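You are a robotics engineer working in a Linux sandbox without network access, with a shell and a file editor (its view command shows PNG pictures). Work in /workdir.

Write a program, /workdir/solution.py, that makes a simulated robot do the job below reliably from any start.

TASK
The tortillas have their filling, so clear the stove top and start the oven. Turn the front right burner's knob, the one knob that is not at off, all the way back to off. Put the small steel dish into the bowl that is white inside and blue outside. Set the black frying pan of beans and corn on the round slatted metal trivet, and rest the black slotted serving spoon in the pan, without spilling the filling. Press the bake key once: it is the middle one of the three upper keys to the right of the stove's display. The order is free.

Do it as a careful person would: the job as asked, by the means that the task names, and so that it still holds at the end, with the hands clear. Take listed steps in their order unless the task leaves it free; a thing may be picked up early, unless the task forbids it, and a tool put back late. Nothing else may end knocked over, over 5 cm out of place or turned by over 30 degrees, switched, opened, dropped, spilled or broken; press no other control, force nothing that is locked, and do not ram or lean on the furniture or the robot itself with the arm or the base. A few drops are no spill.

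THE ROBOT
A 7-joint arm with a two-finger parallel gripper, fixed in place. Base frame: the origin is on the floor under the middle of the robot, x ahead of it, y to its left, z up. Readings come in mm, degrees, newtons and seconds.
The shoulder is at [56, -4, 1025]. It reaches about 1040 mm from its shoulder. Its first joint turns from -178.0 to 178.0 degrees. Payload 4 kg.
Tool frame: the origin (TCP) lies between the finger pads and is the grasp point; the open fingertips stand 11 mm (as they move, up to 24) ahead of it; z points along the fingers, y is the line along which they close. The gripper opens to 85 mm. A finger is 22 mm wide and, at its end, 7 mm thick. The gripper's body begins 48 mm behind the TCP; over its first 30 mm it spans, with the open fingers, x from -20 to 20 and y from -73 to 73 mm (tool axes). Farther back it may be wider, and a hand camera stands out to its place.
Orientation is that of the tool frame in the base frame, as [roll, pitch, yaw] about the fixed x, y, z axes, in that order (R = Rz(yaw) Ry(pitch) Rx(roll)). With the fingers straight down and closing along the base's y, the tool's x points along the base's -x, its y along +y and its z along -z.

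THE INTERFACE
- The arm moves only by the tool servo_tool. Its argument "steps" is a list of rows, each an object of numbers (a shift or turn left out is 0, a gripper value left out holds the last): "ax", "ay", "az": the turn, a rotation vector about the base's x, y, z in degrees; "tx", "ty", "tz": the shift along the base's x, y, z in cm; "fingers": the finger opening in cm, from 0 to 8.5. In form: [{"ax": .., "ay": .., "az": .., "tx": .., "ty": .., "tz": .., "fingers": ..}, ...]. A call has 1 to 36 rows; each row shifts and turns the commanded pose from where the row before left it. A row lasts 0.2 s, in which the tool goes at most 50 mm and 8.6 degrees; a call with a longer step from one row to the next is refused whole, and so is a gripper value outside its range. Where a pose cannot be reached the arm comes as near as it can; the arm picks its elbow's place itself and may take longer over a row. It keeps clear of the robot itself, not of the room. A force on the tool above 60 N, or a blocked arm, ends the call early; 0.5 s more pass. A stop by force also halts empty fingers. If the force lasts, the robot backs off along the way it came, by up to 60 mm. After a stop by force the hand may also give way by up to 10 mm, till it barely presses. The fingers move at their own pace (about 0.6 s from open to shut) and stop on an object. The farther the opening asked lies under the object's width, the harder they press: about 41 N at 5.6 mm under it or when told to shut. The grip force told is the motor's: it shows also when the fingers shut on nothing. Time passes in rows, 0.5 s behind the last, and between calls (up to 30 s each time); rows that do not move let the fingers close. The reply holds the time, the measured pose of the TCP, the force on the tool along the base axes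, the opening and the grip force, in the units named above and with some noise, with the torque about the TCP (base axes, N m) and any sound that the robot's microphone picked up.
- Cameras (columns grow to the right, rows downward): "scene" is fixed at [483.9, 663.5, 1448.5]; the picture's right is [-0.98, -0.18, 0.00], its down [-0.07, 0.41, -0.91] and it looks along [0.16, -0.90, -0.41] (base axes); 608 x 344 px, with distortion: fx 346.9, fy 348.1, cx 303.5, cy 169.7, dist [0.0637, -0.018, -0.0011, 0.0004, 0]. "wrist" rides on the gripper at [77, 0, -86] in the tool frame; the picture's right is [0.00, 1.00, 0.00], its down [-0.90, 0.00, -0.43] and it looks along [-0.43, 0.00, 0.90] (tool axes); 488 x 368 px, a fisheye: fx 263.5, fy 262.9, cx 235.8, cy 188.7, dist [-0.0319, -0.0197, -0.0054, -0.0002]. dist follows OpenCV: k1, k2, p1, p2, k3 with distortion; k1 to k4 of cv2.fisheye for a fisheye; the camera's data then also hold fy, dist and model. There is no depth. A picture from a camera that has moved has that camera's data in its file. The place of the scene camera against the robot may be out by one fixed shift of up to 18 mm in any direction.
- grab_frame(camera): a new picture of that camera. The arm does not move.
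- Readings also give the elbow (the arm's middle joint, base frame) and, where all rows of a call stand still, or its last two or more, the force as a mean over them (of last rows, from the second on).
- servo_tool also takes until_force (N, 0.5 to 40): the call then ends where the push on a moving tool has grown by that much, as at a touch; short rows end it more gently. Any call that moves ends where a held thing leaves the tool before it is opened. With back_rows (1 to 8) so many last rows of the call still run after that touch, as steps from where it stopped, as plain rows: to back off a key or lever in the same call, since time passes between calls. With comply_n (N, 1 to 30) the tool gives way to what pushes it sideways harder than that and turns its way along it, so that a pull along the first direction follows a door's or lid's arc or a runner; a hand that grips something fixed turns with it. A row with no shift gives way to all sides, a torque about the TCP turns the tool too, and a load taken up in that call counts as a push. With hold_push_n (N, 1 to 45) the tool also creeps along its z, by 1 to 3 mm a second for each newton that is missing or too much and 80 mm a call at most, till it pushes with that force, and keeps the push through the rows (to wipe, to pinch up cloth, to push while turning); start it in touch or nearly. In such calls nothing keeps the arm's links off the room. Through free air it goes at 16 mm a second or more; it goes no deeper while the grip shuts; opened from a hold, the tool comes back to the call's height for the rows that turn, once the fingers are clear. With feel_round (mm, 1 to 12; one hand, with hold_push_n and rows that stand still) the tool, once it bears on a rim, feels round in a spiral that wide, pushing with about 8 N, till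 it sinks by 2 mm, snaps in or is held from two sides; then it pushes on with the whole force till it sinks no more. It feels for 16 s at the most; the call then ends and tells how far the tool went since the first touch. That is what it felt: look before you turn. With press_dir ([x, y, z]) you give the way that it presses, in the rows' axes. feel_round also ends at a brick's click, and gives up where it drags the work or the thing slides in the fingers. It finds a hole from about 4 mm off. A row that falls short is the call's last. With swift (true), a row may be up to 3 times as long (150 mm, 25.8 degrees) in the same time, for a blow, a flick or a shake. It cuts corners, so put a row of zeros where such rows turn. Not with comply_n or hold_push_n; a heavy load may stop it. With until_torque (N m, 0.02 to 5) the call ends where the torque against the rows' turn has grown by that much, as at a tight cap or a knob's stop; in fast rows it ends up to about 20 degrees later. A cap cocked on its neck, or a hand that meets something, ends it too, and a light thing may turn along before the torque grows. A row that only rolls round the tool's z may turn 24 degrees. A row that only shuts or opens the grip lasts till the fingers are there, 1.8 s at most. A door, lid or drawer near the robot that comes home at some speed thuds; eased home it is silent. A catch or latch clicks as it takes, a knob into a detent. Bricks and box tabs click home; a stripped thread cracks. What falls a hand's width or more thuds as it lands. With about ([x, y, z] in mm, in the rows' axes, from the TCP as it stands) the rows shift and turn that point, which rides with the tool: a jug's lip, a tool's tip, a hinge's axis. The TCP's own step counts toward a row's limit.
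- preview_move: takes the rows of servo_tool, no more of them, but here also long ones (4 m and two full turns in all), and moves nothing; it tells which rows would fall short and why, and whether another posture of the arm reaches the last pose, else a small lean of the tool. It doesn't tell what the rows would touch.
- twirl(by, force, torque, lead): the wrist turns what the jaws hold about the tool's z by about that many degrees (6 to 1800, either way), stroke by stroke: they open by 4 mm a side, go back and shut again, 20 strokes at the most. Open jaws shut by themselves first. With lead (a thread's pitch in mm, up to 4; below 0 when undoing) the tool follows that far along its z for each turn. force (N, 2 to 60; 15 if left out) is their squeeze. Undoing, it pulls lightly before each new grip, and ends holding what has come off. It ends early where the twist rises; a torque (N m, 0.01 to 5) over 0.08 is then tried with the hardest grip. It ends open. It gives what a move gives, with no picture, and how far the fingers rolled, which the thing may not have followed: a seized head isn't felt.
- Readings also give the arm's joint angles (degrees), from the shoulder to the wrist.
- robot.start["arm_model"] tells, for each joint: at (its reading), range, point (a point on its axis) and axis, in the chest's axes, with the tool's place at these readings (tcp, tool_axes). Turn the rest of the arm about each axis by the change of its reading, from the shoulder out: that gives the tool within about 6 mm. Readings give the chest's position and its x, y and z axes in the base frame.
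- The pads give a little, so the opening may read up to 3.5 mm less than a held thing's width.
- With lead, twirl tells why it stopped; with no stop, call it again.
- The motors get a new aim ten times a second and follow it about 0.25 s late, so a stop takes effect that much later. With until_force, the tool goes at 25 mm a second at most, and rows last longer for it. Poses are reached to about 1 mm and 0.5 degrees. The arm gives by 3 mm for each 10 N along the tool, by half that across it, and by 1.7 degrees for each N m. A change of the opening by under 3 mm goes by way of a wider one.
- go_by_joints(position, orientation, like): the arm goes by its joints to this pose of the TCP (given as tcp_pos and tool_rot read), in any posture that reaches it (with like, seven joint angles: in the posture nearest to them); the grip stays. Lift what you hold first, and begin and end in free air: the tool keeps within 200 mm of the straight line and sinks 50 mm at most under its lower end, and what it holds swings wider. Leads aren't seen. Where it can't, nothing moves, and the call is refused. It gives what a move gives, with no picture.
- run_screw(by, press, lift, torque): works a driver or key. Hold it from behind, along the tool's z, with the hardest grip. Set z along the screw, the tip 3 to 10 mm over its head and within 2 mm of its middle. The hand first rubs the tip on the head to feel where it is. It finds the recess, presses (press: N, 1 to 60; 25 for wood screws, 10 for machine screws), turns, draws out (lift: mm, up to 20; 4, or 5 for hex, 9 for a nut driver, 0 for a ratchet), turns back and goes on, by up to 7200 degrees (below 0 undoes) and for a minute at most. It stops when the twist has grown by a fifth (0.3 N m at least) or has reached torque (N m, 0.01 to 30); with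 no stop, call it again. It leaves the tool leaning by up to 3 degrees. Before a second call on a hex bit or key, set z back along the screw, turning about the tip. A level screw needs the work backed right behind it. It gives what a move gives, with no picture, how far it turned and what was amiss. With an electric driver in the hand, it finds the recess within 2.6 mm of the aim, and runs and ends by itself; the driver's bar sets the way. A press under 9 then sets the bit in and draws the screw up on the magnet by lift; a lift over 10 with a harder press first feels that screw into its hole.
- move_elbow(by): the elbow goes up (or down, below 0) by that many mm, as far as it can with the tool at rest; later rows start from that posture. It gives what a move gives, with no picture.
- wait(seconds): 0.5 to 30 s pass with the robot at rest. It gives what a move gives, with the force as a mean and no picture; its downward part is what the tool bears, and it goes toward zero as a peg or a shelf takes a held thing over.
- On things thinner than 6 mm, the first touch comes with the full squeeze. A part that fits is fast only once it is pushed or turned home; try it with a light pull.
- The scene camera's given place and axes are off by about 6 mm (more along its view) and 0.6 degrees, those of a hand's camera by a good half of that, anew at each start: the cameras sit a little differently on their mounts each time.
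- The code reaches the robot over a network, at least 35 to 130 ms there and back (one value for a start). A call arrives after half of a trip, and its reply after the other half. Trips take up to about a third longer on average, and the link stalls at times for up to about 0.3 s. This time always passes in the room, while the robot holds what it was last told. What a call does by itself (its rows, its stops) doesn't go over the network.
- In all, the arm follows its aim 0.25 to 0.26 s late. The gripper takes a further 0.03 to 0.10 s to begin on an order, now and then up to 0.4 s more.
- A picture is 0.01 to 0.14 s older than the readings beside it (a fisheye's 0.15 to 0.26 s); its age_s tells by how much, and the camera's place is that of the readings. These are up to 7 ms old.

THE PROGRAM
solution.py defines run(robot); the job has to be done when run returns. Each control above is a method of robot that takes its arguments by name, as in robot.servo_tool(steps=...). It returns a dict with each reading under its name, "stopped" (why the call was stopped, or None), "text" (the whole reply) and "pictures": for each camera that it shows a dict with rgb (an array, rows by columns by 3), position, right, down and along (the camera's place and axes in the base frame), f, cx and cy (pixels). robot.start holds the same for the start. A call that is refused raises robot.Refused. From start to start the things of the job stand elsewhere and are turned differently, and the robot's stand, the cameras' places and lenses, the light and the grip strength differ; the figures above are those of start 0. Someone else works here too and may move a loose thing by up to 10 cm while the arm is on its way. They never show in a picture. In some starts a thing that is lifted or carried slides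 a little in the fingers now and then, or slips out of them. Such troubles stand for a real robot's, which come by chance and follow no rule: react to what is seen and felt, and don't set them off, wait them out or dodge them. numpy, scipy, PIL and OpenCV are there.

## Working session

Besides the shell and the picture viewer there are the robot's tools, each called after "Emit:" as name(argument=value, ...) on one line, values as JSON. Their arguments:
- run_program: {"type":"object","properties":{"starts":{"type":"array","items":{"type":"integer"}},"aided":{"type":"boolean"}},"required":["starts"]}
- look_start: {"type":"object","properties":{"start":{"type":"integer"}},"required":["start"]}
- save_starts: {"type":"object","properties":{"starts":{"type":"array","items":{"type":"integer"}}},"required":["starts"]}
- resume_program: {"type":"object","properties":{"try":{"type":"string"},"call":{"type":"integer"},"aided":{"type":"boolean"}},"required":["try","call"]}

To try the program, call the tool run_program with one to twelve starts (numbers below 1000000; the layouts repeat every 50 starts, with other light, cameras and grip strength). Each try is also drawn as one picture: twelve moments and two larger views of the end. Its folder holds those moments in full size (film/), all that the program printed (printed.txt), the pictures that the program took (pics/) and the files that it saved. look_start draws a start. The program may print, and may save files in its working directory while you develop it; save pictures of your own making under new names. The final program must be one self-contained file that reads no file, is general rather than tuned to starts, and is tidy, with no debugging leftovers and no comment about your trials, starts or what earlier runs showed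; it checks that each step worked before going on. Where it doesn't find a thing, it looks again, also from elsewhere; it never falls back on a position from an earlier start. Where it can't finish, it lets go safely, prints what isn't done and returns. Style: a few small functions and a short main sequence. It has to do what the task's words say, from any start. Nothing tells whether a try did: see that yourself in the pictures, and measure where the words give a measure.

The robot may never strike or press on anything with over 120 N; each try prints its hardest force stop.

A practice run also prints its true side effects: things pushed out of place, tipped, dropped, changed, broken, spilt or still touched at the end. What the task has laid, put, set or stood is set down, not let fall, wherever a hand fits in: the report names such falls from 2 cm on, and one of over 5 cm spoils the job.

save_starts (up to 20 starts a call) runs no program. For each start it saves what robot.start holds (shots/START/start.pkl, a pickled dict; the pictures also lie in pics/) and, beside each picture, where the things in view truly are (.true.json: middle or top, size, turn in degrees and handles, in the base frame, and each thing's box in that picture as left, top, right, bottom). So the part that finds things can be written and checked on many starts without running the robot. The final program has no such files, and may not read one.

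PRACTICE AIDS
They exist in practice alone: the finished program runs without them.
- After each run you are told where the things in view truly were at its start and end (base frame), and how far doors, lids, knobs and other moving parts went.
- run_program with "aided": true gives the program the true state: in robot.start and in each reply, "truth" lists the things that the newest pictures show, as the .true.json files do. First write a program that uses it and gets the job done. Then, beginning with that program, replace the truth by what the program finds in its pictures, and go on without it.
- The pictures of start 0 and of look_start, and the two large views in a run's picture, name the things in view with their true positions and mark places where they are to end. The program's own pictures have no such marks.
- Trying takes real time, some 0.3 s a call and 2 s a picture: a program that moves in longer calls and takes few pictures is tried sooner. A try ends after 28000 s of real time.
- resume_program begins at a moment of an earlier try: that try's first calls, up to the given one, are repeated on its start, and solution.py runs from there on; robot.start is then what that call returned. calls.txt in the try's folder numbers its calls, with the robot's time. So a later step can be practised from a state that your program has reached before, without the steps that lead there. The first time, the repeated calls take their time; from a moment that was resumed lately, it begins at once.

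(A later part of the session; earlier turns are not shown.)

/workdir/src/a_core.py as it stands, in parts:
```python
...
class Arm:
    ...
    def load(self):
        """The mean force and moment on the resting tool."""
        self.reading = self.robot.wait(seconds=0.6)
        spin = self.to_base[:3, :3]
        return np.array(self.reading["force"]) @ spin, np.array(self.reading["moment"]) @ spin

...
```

```bash
cd /workdir
sed -e 's/<run:[0-9]*//; s/<pan_onto_trivet/<pot/; s/  */ /g' runs/009_start1/log.txt | grep -v PIC | awk '$1>=84 || ($1>=5 && $1<=16)' | cut -c1-215
```

```text
5 go_by t13 [ 123.9 -27.2 1284.7] F [ 0.7 -0.4 -0.5] M [-0.01, 0.01, -0.02] w 85.1 0.0 q [-15 11 3 52 -2 99 2] go_by_joints:320<travel:314<begin:330<look_at:420
7 servo t15 [ 124. -27.2 1284.4] F [-0.4 -0.3 -0.2] M [-0.02, 0.0, 0.02] w 0.0 18.1 q [-15 11 3 52 -1 99 1] {'mean force': [0.04, -0.12, 0.05]} grip:354<turn_knob_off:430
8 go_by t18 [ 110.8 -26.2 1237.2] F [ 0.6 -0.5 0.6] M [-0.01, -0.01, 0.01] w 0.0 17.2 q [-13 9 7 63 -2 94 -32] go_by_joints:320<travel:310<begin:330<turn_knob_off:431
9 go_by t20 [ 90. -23.3 1187.9] F [-0.6 0.4 0.8] M [0.0, 0.0, 0.03] w 0.0 18.0 q [-10 6 9 75 -2 87 -65] go_by_joints:320<travel:310<begin:330<turn_knob_off:431
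10 go_by t23 [ 61.6 -18.1 1138.4] F [ 0.1 0.2 -0.2] M [0.03, -0.01, 0.02] w 0.0 17.9 q [ -9 4 12 86 -2 81 -98] go_by_joints:320<travel:310<begin:330<turn_knob_off:431
11 go_by t25 [ 26.7 -9.5 1088.1] F [-0.2 -0.4 0.6] M [-0.01, 0.0, 0.01] w 0.0 17.5 q [ -8 2 12 98 -1 75 -132] go_by_joints:320<travel:310<begin:330<turn_knob_off:431
12 go_by t27 [ -6.5 -0.1 1049.3] F [-0.5 0.6 0.3] M [-0.03, 0.01, -0.03] w 0.0 17.5 q [ -8 0 13 107 -1 70 -159] go_by_joints:320<travel:314<begin:330<turn_knob_off:431
13 servo t29 [-25.3 -0.4 918.3] F [-0.9 -0.3 0.3] M [0.02, -0.01, 0.02] w 0.0 17.7 q [ -10 7 14 126 -5 43 -154] move:343<turn_knob_off:433
15 servo t30 [-15.3 -21.7 876.8] F [-1.1 0.3 0.6] M [0.01, 0.01, 0.03] w 0.0 17.6 q [ -17 15 10 127 -7 35 -148] move:343<turn_knob_off:437
16 servo t32 [-18.6 -19.7 850.9] F [-1.5 -5.3 2.2] M [-0.05, 0.07, 0.03] w 0.0 17.7 q [ -17 18 9 130 -9 29 -146] move:343<turn_knob_off:438
84 servo t147 [ 148.8 153.6 1030.8] F [-0.5 0.3 -0.8] M [-0.02, -0.01, -0.04] w 16.8 22.0 q [ 36 26 3 94 45 77 -119] move:343<spoon_into_pan:539
85 servo t149 [ 148.1 153.3 1018.7] F [ 0.7 -0.4 0.6] M [-0.01, -0.03, -0.02] w 16.8 21.9 q [ 36 27 3 95 45 76 -121] stopped in row 1: the force on the tool changed by as much as was aske {'stopped in row 1': "the f
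87 servo t150 [ 148.1 153.3 1018.7] F [-0.5 -0.4 0.1] M [0.02, -0.03, 0.03] w 30.1 0.0 q [ 36 27 3 95 45 76 -121] {'mean force': [0.35, -0.02, 0.02]} grip:354<spoon_into_pan:542
88 servo t151 [ 147.8 156.8 1136. ] F [0.2 0. 0.5] M [0.02, -0.03, 0.0] w 30.1 0.1 q [ 36 21 3 82 44 90 -107] move:343<spoon_into_pan:543
90 go_by t155 [ 165.2 1.6 1115.6] F [ 0. -0.3 0.4] M [-0.01, 0.04, -0.01] w 30.1 0.1 q [ 9 22 3 74 30 87 -75] go_by_joints:320<travel:310<begin:330<look_at:420
91 go_by t157 [ 139.7 -165.3 1113.7] F [0.4 0.1 0.5] M [0.02, -0.02, 0.04] w 30.1 0.0 q [-19 24 2 66 18 84 -44] go_by_joints:320<travel:310<begin:330<look_at:420
92 go_by t160 [ 53.6 -338.3 1133.6] F [ 0. 0. -0.1] M [0.0, 0.01, -0.02] w 30.1 0.0 q [-46 26 2 58 4 82 -13] go_by_joints:320<travel:310<begin:330<look_at:420
93 go_by t161 [ -6.6 -408.1 1149. ] F [-0.1 -0.3 -0.5] M [0.01, -0.02, -0.01] w 30.1 0.1 q [-59 27 2 54 -1 81 1] go_by_joints:320<travel:314<begin:330<look_at:420
95 go_by t165 [ 124.1 -26.3 1285.2] F [-0.4 0.3 -0.2] M [0.03, -0.01, 0.04] w 30.1 0.2 q [-17 11 0 52 0 99 1] go_by_joints:320<travel:314<begin:330<look_at:420
97 servo t168 [ 124.2 -26.7 1285.1] F [ 0. -0.1 -0.1] M [-0.02, -0.02, 0.02] w 85.2 0.0 q [-17 11 0 52 0 100 1] {'mean force': [-0.28, -0.06, 0.08]} grip:354<pot:607
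98 go_by t171 [ 221.4 -123.9 1391.6] F [0.1 0.6 0.7] M [-0.03, 0.03, 0.0] w 85.2 0.1 q [-23 8 2 55 -2 66 13] go_by_joints:320<travel:310<pot:608
99 go_by t174 [ 237.3 -256. 1452.7] F [ 0.5 -0.6 -0.3] M [0.0, -0.03, 0.01] w 85.2 0.0 q [-33 8 0 66 4 31 24] go_by_joints:320<travel:310<pot:608
100 go_by t176 [ 211.7 -340.2 1469.6] F [ 0. -0.2 0.4] M [-0.01, -0.02, 0.01] w 85.2 0.0 q [-45 9 -5 79 7 0 38] go_by_joints:320<travel:310<pot:608
101 go_by t179 [ 177.5 -361.1 1412. ] F [ 0. 0.2 -0.4] M [0.0, -0.04, -0.01] w 85.2 0.1 q [-52 11 -1 97 27 -36 38] go_by_joints:320<travel:310<pot:608
102 go_by t181 [ 142.1 -294.4 1275.8] F [ 0.9 -0.3 0.9] M [0.01, 0.0, -0.03] w 85.2 0.1 q [-64 16 -5 118 42 -67 46] go_by_joints:320<travel:310<pot:608
103 go_by t183 [ 110.5 -187.4 1122.2] F [ 0.3 -0.1 0.4] M [0.04, 0.01, 0.02] w 85.2 0.0 q [-69 22 -5 136 58 -76 45] go_by_joints:320<travel:314<pot:608
104 servo t184 [ 113.2 -190. 1034. ] F [-0.6 -0.8 -1.1] M [-0.01, -0.06, -0.02] w 85.2 0.0 q [-68 40 -4 139 56 -87 62] move:343<pot:609
106 servo t186 [ 156.4 -195.9 1034.3] F [-0.3 -0.7 0.6] M [0.0, 0.01, 0.04] w 85.2 0.1 q [-63 40 -7 134 50 -83 60] move:343<pot:611
107 servo t189 [ 156.1 -195.8 1030.3] F [ 0.6 -1.4 -5.4] M [-0.21, -0.08, -0.07] w 85.2 0.0 q [-67 42 -12 134 49 -81 39] move:343<pot:612
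108 wait t190 [ 155.9 -195.4 1031.3] F [-0.2 -2.7 -7.1] M [-0.32, 0.0, 0.0] w 85.2 0.0 q [-67 42 -12 134 49 -81 39] {'mean force': [0.05, -1.83, -6.12]} load:359<pot:613
109 servo t192 [ 155.1 -195.6 1038. ] F [ -0.1 1.2 -15. ] M [-2.97, 0.37, 0.01] w 85.6 0.6 q [-67 40 -12 134 50 -80 38] move:343<pot:614
110 wait t193 [ 155. -195.7 1038.2] F [ -0.2 0.9 -15. ] M [-2.97, 0.35, -0.04] w 85.6 0.2 q [-67 40 -12 134 50 -80 38] {'mean force': [0.14, 0.26, -14.91]} load:359<pot:615
111 servo t194 [ 155.8 -195.7 1041.6] F [ 0.4 0.1 -15.6] M [-3.32, 0.27, -0.01] w 85.6 0.4 q [-67 37 -12 134 50 -75 35] move:343<pot:616
112 wait t195 [ 155.9 -195.6 1040.8] F [ -0.9 -0.1 -15.3] M [-3.32, 0.29, -0.01] w 85.6 0.5 q [-67 37 -12 134 50 -75 35] {'mean force': [0.24, -0.38, -15.45]} load:359<pot:617
115 servo t203 [ -2.1 -558. 1053.6] F [ 0.3 -0.7 -17.4] M [-3.59, 0.82, -0.13] w 85.6 0.4 q [-89 55 -1 78 78 -76 -7] move:343<pot:621
116 servo t207 [ -55.2 -679.8 1014.3] F [ 0.2 -1.5 -0.4] M [-1.25, 0.41, -0.1] w 85.5 0.1 q [-92 72 3 45 80 -76 -27] stopped in row 12: the arm was blocked (hand on something outside); th {'stops so far': 1, 'stoppe
117 servo t208 [ -58.3 -680.2 1009.5] F [ 0.2 -4.7 0.3] M [-1.85, 0.58, 0.08] w 77.3 18.5 q [-92 72 3 45 80 -76 -26] {'mean force': [-0.94, -3.33, 0.41], 'stops so far': 1} grip:354<press_bake_key:638
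118 go_by t210 [ 7.3 -655.3 1024. ] F [-3.5 -3.3 -7.8] M [-1.76, 1.28, 0.25] w 74.6 21.5 q [-88 70 0 52 74 -75 -13] the arm was blocked; the commanded pose is now the measured one {'stops so far': 2} go_by_joints:32
```

```bash
cd /workdir; cat > sheet.py <<'E'
"""sheet.py run idx... : contact sheet of the pictures in pics.pkl"""
import sys,pickle,cv2,numpy as np,glob
run=glob.glob(f'/workdir/runs/{sys.argv[1]}*')[0]; P=pickle.load(open(run+'/pics.pkl','rb'))
idx=[int(a) for a in sys.argv[2:]] or range(len(P)); sc=1 if len(idx)<=6 else .75 if len(idx)<=12 else .5
ims=[]
for i in idx:
    im=cv2.resize(P[i]['data']['rgb'][...,::-1],(int(488*sc),int(368*sc)),interpolation=cv2.INTER_AREA); cv2.putText(im,f"{i%len(P)} {P[i]['where'].split('<')[-1][:24]}",(3,12),0,0.4,(0,0,255)); ims.append(im)
c=min(len(ims),3 if sc==1 else 4 if sc==.75 else 6)
while len(ims)%c: ims.append(ims[0]*0)
cv2.imwrite('/tmp/a.png',np.vstack([np.hstack(ims[i:i+c]) for i in range(0,len(ims),c)]))
E
python3 sheet.py 009
```

```text
(no output)
```

View /tmp/a.png

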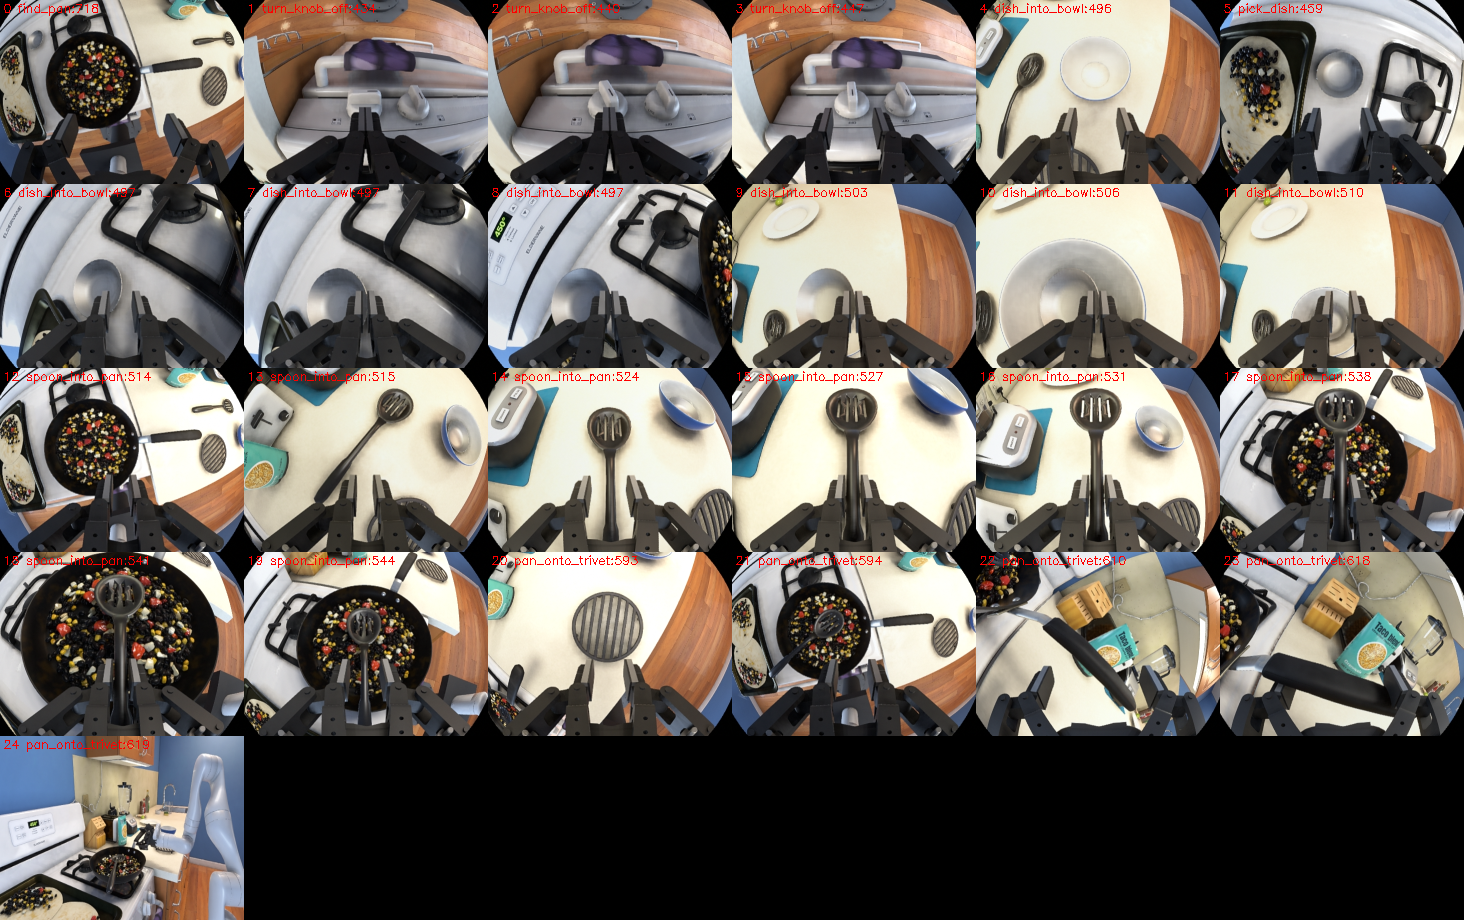

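```bash
cd /workdir && ls && cat build.sh && wc -l src/*.py
```

```text
base.py
build.sh
data.py
explore1.py
explore2.py
explore3.py
explore4.py
kin.py
offline.py
pics
runs
sheet.py
shots
solution.py
src
start0
tab.py
tab.txt
viz.py
xcommon.py
#!/bin/bash
# build.sh final | dev | truth
cd /workdir/src
case $1 in
final) cat a_core.py b_vision.py c_steps.py > ../solution.py;;
dev) cat a_core.py b_vision.py c_steps.py d_dev.py > ../solution.py;;
truth) cat a_core.py b_vision.py c_steps.py d_dev.py e_truth.py > ../solution.py;;
esac
python3 -c "compile(open('/workdir/solution.py').read(),'s','exec')"
  368 src/a_core.py
   36 src/b_vision.py
  255 src/c_steps.py
   36 src/d_dev.py
   24 src/e_truth.py
  719 total
```

```bash
cd /workdir && cat src/a_core.py
```

```text
"""Clear the stove top and start the oven.

Lengths are in mm and angles in degrees; poses are 4 x 4 matrices. Once the stove is found, all
places are in the kitchen frame: its origin is on the floor under the front right knob, x points
into the stove, y to the left and z up.
"""
import itertools

import cv2
import numpy as np
from scipy.optimize import least_squares, minimize
from scipy.spatial import cKDTree
from scipy.spatial.transform import Rotation

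X, Y, Z = np.eye(3)
CAMERA = np.array([77.0, 0.0, -86.0])       # the wrist camera in the tool frame
CAMERA_TILT = 25.5
COUNTER_Z, STOVE_Z, GRATE_Z = 915.0, 912.0, 946.0

# What stands in the kitchen, as boxes: x from, x to, y from, y to, z from, z to.
FURNITURE = np.array([
    [-122, 700, -2500, -120, 0, COUNTER_Z],
    [12, 700, -112, 625, 0, STOVE_Z],
    [-75, 12, -100, 610, 500, 792],         # oven handle and towel
    [-20, 12, 53, 540, 812, 864],           # the other knobs
    [56, 530, -66, 180, 900, GRATE_Z],
    [10, 515, 305, 620, 940, 975],          # baking sheet
    [56, 530, 330, 575, 900, GRATE_Z],
    [570, 700, -112, 625, 900, 1085],       # back panel
    [588, 700, -112, 625, 1085, 1205],
    [333, 400, -427, -287, 900, 1108],      # bag of cheese
    [400, 700, -545, -335, 900, 1115],      # toaster
    [385, 700, -810, -585, 900, 1345],      # blender
    [480, 700, -295, -150, 900, 1105],      # knife block
    [340, 700, -2500, -130, 1340, 2200],    # wall cupboards
    [680, 900, -2500, 2000, 0, 2500],       # wall
], float)


class Trouble(Exception):
    """A step did not work out."""


# ---------------------------------------------------------------- geometry

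def unit(v):
    return np.asarray(v, float) / np.linalg.norm(v, axis=-1, keepdims=True)


def heading(azimuth):
    a = np.radians(azimuth)
    return np.stack([np.cos(a), np.sin(a), np.zeros_like(a)], -1)


def azimuth_of(v):
    return np.degrees(np.arctan2(v[1], v[0]))


def wrap(angle):
    return (angle + 180) % 360 - 180


def shift(offset):
    pose = np.eye(4)
    pose[:3, 3] = offset
    return pose


def turn(axis, angle):
    pose = np.eye(4)
    pose[:3, :3] = Rotation.from_rotvec(unit(axis) * angle, degrees=True).as_matrix()
    return pose


def standing(place, azimuth):
    """The pose of a thing at that place, turned about the vertical."""
    return shift(place) @ turn(Z, azimuth)


def pointing(place, azimuth, tilt, roll=0.0):
    """A tool pose: fingers down, then swung up by tilt toward azimuth. At roll 0 the camera is on top."""
    return standing(place, azimuth) @ turn(Y, -tilt) @ turn(X, 180) @ turn(Z, roll)


def apply(pose, points):
    return np.asarray(points, float) @ np.swapaxes(pose[..., :3, :3], -1, -2) + pose[..., None, :3, 3].reshape(
        pose.shape[:-2] + (1,) * (pose.ndim > 2) + (3,))


def difference(a, b):
    """The shift and the rotation vector that lead from pose a to pose b."""
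    spin = Rotation.from_matrix(b[..., :3, :3] @ np.swapaxes(a[..., :3, :3], -1, -2))
    return b[..., :3, 3] - a[..., :3, 3], spin.as_rotvec(degrees=True)


def between(a, b, step, angle):
    """Evenly spaced poses after a, up to b. Both may be stacks of poses."""
    offset, spin = difference(a, b)
    count = int(np.ceil(max(np.linalg.norm(offset, axis=-1).max() / step,
                            np.linalg.norm(spin, axis=-1).max() / angle, 1e-3)))
    poses = []
    for part in np.arange(1, count + 1) / count:
        pose = a.copy()
        pose[..., :3, :3] = Rotation.from_rotvec(spin * part, degrees=True).as_matrix() @ a[..., :3, :3]
        pose[..., :3, 3] += offset * part
        poses.append(pose)
    return poses


def ring(radius, z, count=48):
    return heading(np.arange(count) * 360 / count) * radius + z * Z


def shell(profile, spacing=6.0):
    """Points on a round vessel, from its (radius, height) profile."""
    rings = [ring(r, z, int(2 * np.pi * r / spacing) + 1)
             for a, b in zip(profile, profile[1:])
             for r, z in np.linspace(a, b, int(np.hypot(*np.subtract(a, b)) / spacing) + 2)]
    return np.vstack(rings)


def hand_balls(opening):
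    """Balls (x, y, z, radius) in the tool frame that fill out the hand."""
    half = opening / 2
    tip = np.sqrt(57.5 ** 2 - (half - 5.7) ** 2) - 33
    side = [[7, half + 4, tip - 4, 4], [-7, half + 4, tip - 4, 4], [6, half + 5, tip - 17, 6],
            [-6, half + 5, tip - 17, 6], [0, half + 8, tip - 32, 12], [0, half + 21, tip - 50, 12],
            [0, half / 2 + 43, tip - 68, 11], [0, 60, -70, 12], [9, half / 2 + 9, -45, 11],
            [-9, half / 2 + 9, -45, 11], [0, 14, -82, 30], [55, 25, -165, 25]]
    middle = [[0, 0, -118, 40], [0, 0, -165, 46], [0, 0, -215, 46], [0, 0, -265, 46],
              [80, 0, -94, 25], [55, 0, -125, 20]]
    return np.vstack([side, np.multiply(side, [1, -1, 1, 1]), middle])


# ---------------------------------------------------------------- the arm

class Arm:
    """The robot, with a model of its joints and of what is around it."""

    def __init__(self, robot):
        self.robot, self.reading = robot, robot.start
        self.to_base = np.eye(4)
        self.boxes = np.array([[100.0, 2000, -2000, 2000, 0, 1060]])    # kept clear till the stove is found
        self.things = {}                                                # name: points on its surface
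        self.camera_error = np.zeros(3)
        self.aim = self.pose
        model = robot.start["arm_model"]
        chest = shift(robot.start["chest position"])
        chest[:3, :3] = np.transpose(robot.start["chest axes"])
        self.rest_angles, self.limits = np.array(model["at"]), np.array(model["range"])
        self.pivots = apply(chest, model["point"])
        self.axes = unit(np.array(model["axis"]) @ chest[:3, :3].T)
        self.rest_pose = shift(model["tcp"])
        self.rest_pose[:3, :3] = Rotation.from_matrix(np.transpose(model["tool_axes"])).as_matrix()
        self.rest_pose = chest @ self.rest_pose

    def work_in(self, kitchen):
        """From now on use the frame whose pose in the present frame is given."""
        self.to_base = self.to_base @ kitchen
        self.aim = np.linalg.inv(kitchen) @ self.aim
        self.boxes = FURNITURE

    @property
    def pose(self):
        pose = shift(self.reading["tcp_pos"])
        pose[:3, :3] = Rotation.from_euler("xyz", self.reading["tool_rot"], degrees=True).as_matrix()
        return np.linalg.inv(self.to_base) @ pose

    @property
    def angles(self):
        return np.array(self.reading["joint angles"], float)

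    @property
    def opening(self):
        return self.reading["gripper_width"]

    @property
    def shoulder(self):
        return apply(np.linalg.inv(self.to_base), self.pivots[1])

    def bearing(self, place):
        return azimuth_of(np.asarray(place) - self.shoulder)

    # -------- kinematics and planning

    def forward(self, angles):
        """Tool poses, joint places and joint axes for a stack of postures."""
        chain = np.tile(np.linalg.inv(self.to_base), (len(angles), 1, 1))
        places, axes = [], []
        for pivot, axis, change in zip(self.pivots, self.axes, (angles - self.rest_angles).T):
            places.append(chain[:, :3, :3] @ pivot + chain[:, :3, 3])
            axes.append(chain[:, :3, :3] @ axis)
            chain[:, :3, :3] = chain[:, :3, :3] @ Rotation.from_rotvec(np.outer(change, axis), degrees=True).as_matrix()
            chain[:, :3, 3] = places[-1] - chain[:, :3, :3] @ pivot
        return chain @ self.rest_pose, np.stack(places, 1), np.stack(axes, 1)

    def inverse(self, goals, angles, rounds):
        """Postures near the given ones that reach the goals, and by how much they miss them."""
        for _ in range(rounds):
            poses, places, axes = self.forward(angles)
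            offset, spin = difference(poses, goals)
            error = np.hstack([offset / 300, np.radians(spin)])
            jacobian = np.concatenate([np.cross(axes, poses[:, None, :3, 3] - places) / 300, axes], 2)
            square = jacobian.transpose(0, 2, 1) @ jacobian + 5e-4 * np.eye(6)
            change = np.degrees(jacobian @ np.linalg.solve(square, error[..., None]))[..., 0]
            change /= np.maximum(1, np.abs(change).max(1, keepdims=True) / 25)
            angles = np.clip(angles + change, self.limits[:, 0] + 1, self.limits[:, 1] - 1)
        return angles, 300 * np.linalg.norm(error, axis=1)

    def gaps(self, centres, radii):
        """How far balls are from the furniture and from the loose things."""
        gap = np.full(centres.shape[:-1], 60.0) + radii
        for box in self.boxes:
            out = np.maximum(box[0::2] - centres, centres - box[1::2])
            gap = np.minimum(gap, np.linalg.norm(np.maximum(out, 0), axis=-1) + np.minimum(out.max(-1), 0))
        if self.things:
            tree = cKDTree(np.vstack(list(self.things.values())))
            gap = np.minimum(gap, tree.query(centres, distance_upper_bound=90)[0])
        return gap - radii

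    def hand_gaps(self, poses, balls):
        return self.gaps(apply(poses, balls[:, :3]), balls[:, 3])

    def arm_gaps(self, angles, balls):
        """The gaps of the forearm to the room, and of the hand to the robot's own column."""
        poses, places, _ = self.forward(angles)
        forearm = np.linspace(places[:, 3], places[:, 5], 5, axis=1)
        spots = np.concatenate([apply(poses, balls[:, :3]), forearm[:, -1:]], 1) - self.shoulder
        spots[..., 2] = np.maximum(spots[..., 2] - 30, 0)
        own = np.linalg.norm(spots, axis=-1) - np.append(balls[:, 3], 46) - 65
        return np.hstack([self.gaps(forearm, 60.0), own.min(1, keepdims=True)])

    @staticmethod
    def crowding(gaps):
        """A cost that rises steeply as gaps close."""
        return np.exp(-np.maximum(gaps, -60) / 6).sum(-1)

    def plan(self, paths, opening, costs=0.0, held=(), stay=False):
        """Choose among paths (lists of poses) the one that the arm follows best.

        Returns its number and the posture in which to begin; with stay, that is the present one.
        """
        balls = np.vstack([hand_balls(opening), np.reshape(held, (-1, 4))])
        paths = np.array(paths)
        dense = [paths[:, 0]]
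        for a, b in zip(paths.swapaxes(0, 1), paths.swapaxes(0, 1)[1:]):
            dense += between(a, b, 35, 10)
        gaps = np.min([self.hand_gaps(poses, balls) for poses in dense], 0)
        costs = costs + 10 * self.crowding(gaps)
        order = [i for i in np.argsort(costs) if gaps[i].min() > -2]
        best = (np.inf, None, None)
        for first in range(0, len(order), 40):
            if costs[order[first]] + 30 > best[0]:
                break
            best = min(best, self.best_posture(order[first:first + 40], dense, costs, balls, stay), key=lambda b: b[0])
        if best[1] is None:
            raise Trouble("the arm finds no free way there")
        return best[1], best[2]

    def best_posture(self, numbers, dense, costs, balls, stay):
        """Follow the numbered paths from several postures; gives the best cost, number and posture."""
        seeds = [self.angles]
        if not stay:
            ahead = azimuth_of(apply(self.to_base, dense[0][numbers[0], :3, 3]) - self.pivots[0])
            seeds += [[ahead + swing, 30, swing, 80, a5, a6, a7] for swing in (-35, 0, 35)
                      for a5, a6 in ((0, 60), (0, -50), (-90, 70), (90, 70)) for a7 in (-110, 0, 110)]
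        number = np.repeat(numbers, len(seeds))
        start, miss = self.inverse(dense[0][number], np.tile(seeds, (len(numbers), 1)), 25)
        number, start = number[miss < 2], start[miss < 2]
        angles, strain = start, np.zeros(len(start))
        for poses in dense:
            if not len(number):
                break
            reached, miss = self.inverse(poses[number], angles, 5)
            gaps = self.arm_gaps(reached, balls)
            room = np.minimum(reached - self.limits[:, 0], self.limits[:, 1] - reached)
            strain = np.maximum(strain, 10 * self.crowding(gaps) + 60 * np.exp(-room / 8).sum(1)
                                + 0.2 * np.abs(reached[:, 2]) + np.maximum(-10 - reached[:, 1], 0)
                                + np.maximum(np.abs(reached - angles).max(1) - 15, 0))
            good = (miss < 2) & (gaps.min(1) > 0)
            number, start, angles, strain = number[good], start[good], reached[good], strain[good]
        if not len(number):
            return np.inf, None, None
        total = costs[number] + strain + 0.05 * np.abs(start - self.angles).max(1)
        return total.min(), number[total.argmin()], start[total.argmin()]

    def joint_path(self, goal, balls):
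        """Postures from the present one to the goal, with a detour where the straight way is tight."""
        start = self.angles
        detours = np.random.default_rng(0).normal(size=(120, 7)) * [15, 20, 15, 20, 20, 30, 15]
        detours[0] = 0
        part = np.linspace(0, 1, 25)[:, None, None]
        ways = start + part * (goal - start) + np.sqrt(np.sin(np.pi * part).clip(0)) * detours
        ways = np.clip(ways, self.limits[:, 0], self.limits[:, 1])
        gaps = np.array([np.hstack([self.hand_gaps(self.forward(angles)[0], balls), self.arm_gaps(angles, balls)])
                         for angles in ways[1:-1]])
        best = np.argmin(self.crowding(gaps - 25).sum(0) + 0.05 * np.linalg.norm(detours, axis=1))
        if gaps[:, best].min() < 0:
            raise Trouble("the arm finds no free way there")
        return ways[:, best]

    # -------- moving

    def travel(self, pose, posture, held=()):
        """Go through free air to a pose, arriving in the given posture."""
        way = self.joint_path(posture, np.vstack([hand_balls(self.opening), np.reshape(held, (-1, 4))]))
        for angles in way[1:-1]:
            if np.abs(angles - self.angles).max() > 30 and np.abs(angles - posture).max() > 12:
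                try:
                    self.go_by_joints(self.forward(angles[None])[0][0], angles)
                except self.robot.Refused:
                    continue
        try:
            self.go_by_joints(pose, posture)
        except self.robot.Refused as refusal:
            raise Trouble(f"the arm refused a move: {refusal}") from None

    def go_by_joints(self, pose, posture):
        goal = self.to_base @ pose
        self.reading = self.robot.go_by_joints(
            position=goal[:3, 3].tolist(), like=posture.tolist(),
            orientation=Rotation.from_matrix(goal[:3, :3]).as_euler("xyz", degrees=True).tolist())
        self.aim = self.pose if self.reading["stopped"] else pose
        if self.reading["stopped"]:
            raise Trouble(f"a move was stopped: {self.reading['stopped']}")

    def begin(self, paths, opening, costs=0.0, held=()):
        """Choose one of the paths, go to its first pose and return its number."""
        number, posture = self.plan(paths, opening, costs, held)
        self.travel(paths[number][0], posture, held)
        return number

    def move(self, *poses, step=30.0, angle=6.0, touch=None):
        """Go in straight lines through the poses. With touch (N), stop at one and return True."""
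        rows, last = [], self.aim
        for goal in poses:
            for pose in between(last, goal, step, angle):
                offset, spin = difference(self.to_base @ last, self.to_base @ pose)
                rows.append(dict(zip(("tx", "ty", "tz", "ax", "ay", "az"), np.append(offset / 10, spin).tolist())))
                last = pose
        guard = {"until_force": touch} if touch else {}
        for first in range(0, len(rows), 36):
            self.reading = self.robot.servo_tool(steps=rows[first:first + 36], **guard)
            stopped = self.reading["stopped"]
            if stopped or "out of reach" in self.reading["text"]:
                self.aim = self.pose
                if touch and stopped and "as much as was asked" in stopped:
                    return True
                raise Trouble(f"a move was stopped: {stopped or 'out of reach'}")
        self.aim = last
        return False

    def grip(self, opening):
        self.reading = self.robot.servo_tool(steps=[{"fingers": opening / 10}])
        return self.opening

    def load(self):
        """The mean force and moment on the resting tool."""
        self.reading = self.robot.wait(seconds=0.6)
        spin = self.to_base[:3, :3]
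        return np.array(self.reading["force"]) @ spin, np.array(self.reading["moment"]) @ spin

    def picture(self, camera="wrist"):
        data = self.robot.grab_frame(camera=camera)["pictures"][camera]
        error = self.pose[:3, :3] @ self.camera_error if camera == "wrist" else np.zeros(3)
        return View(data, np.linalg.inv(self.to_base), error)
```

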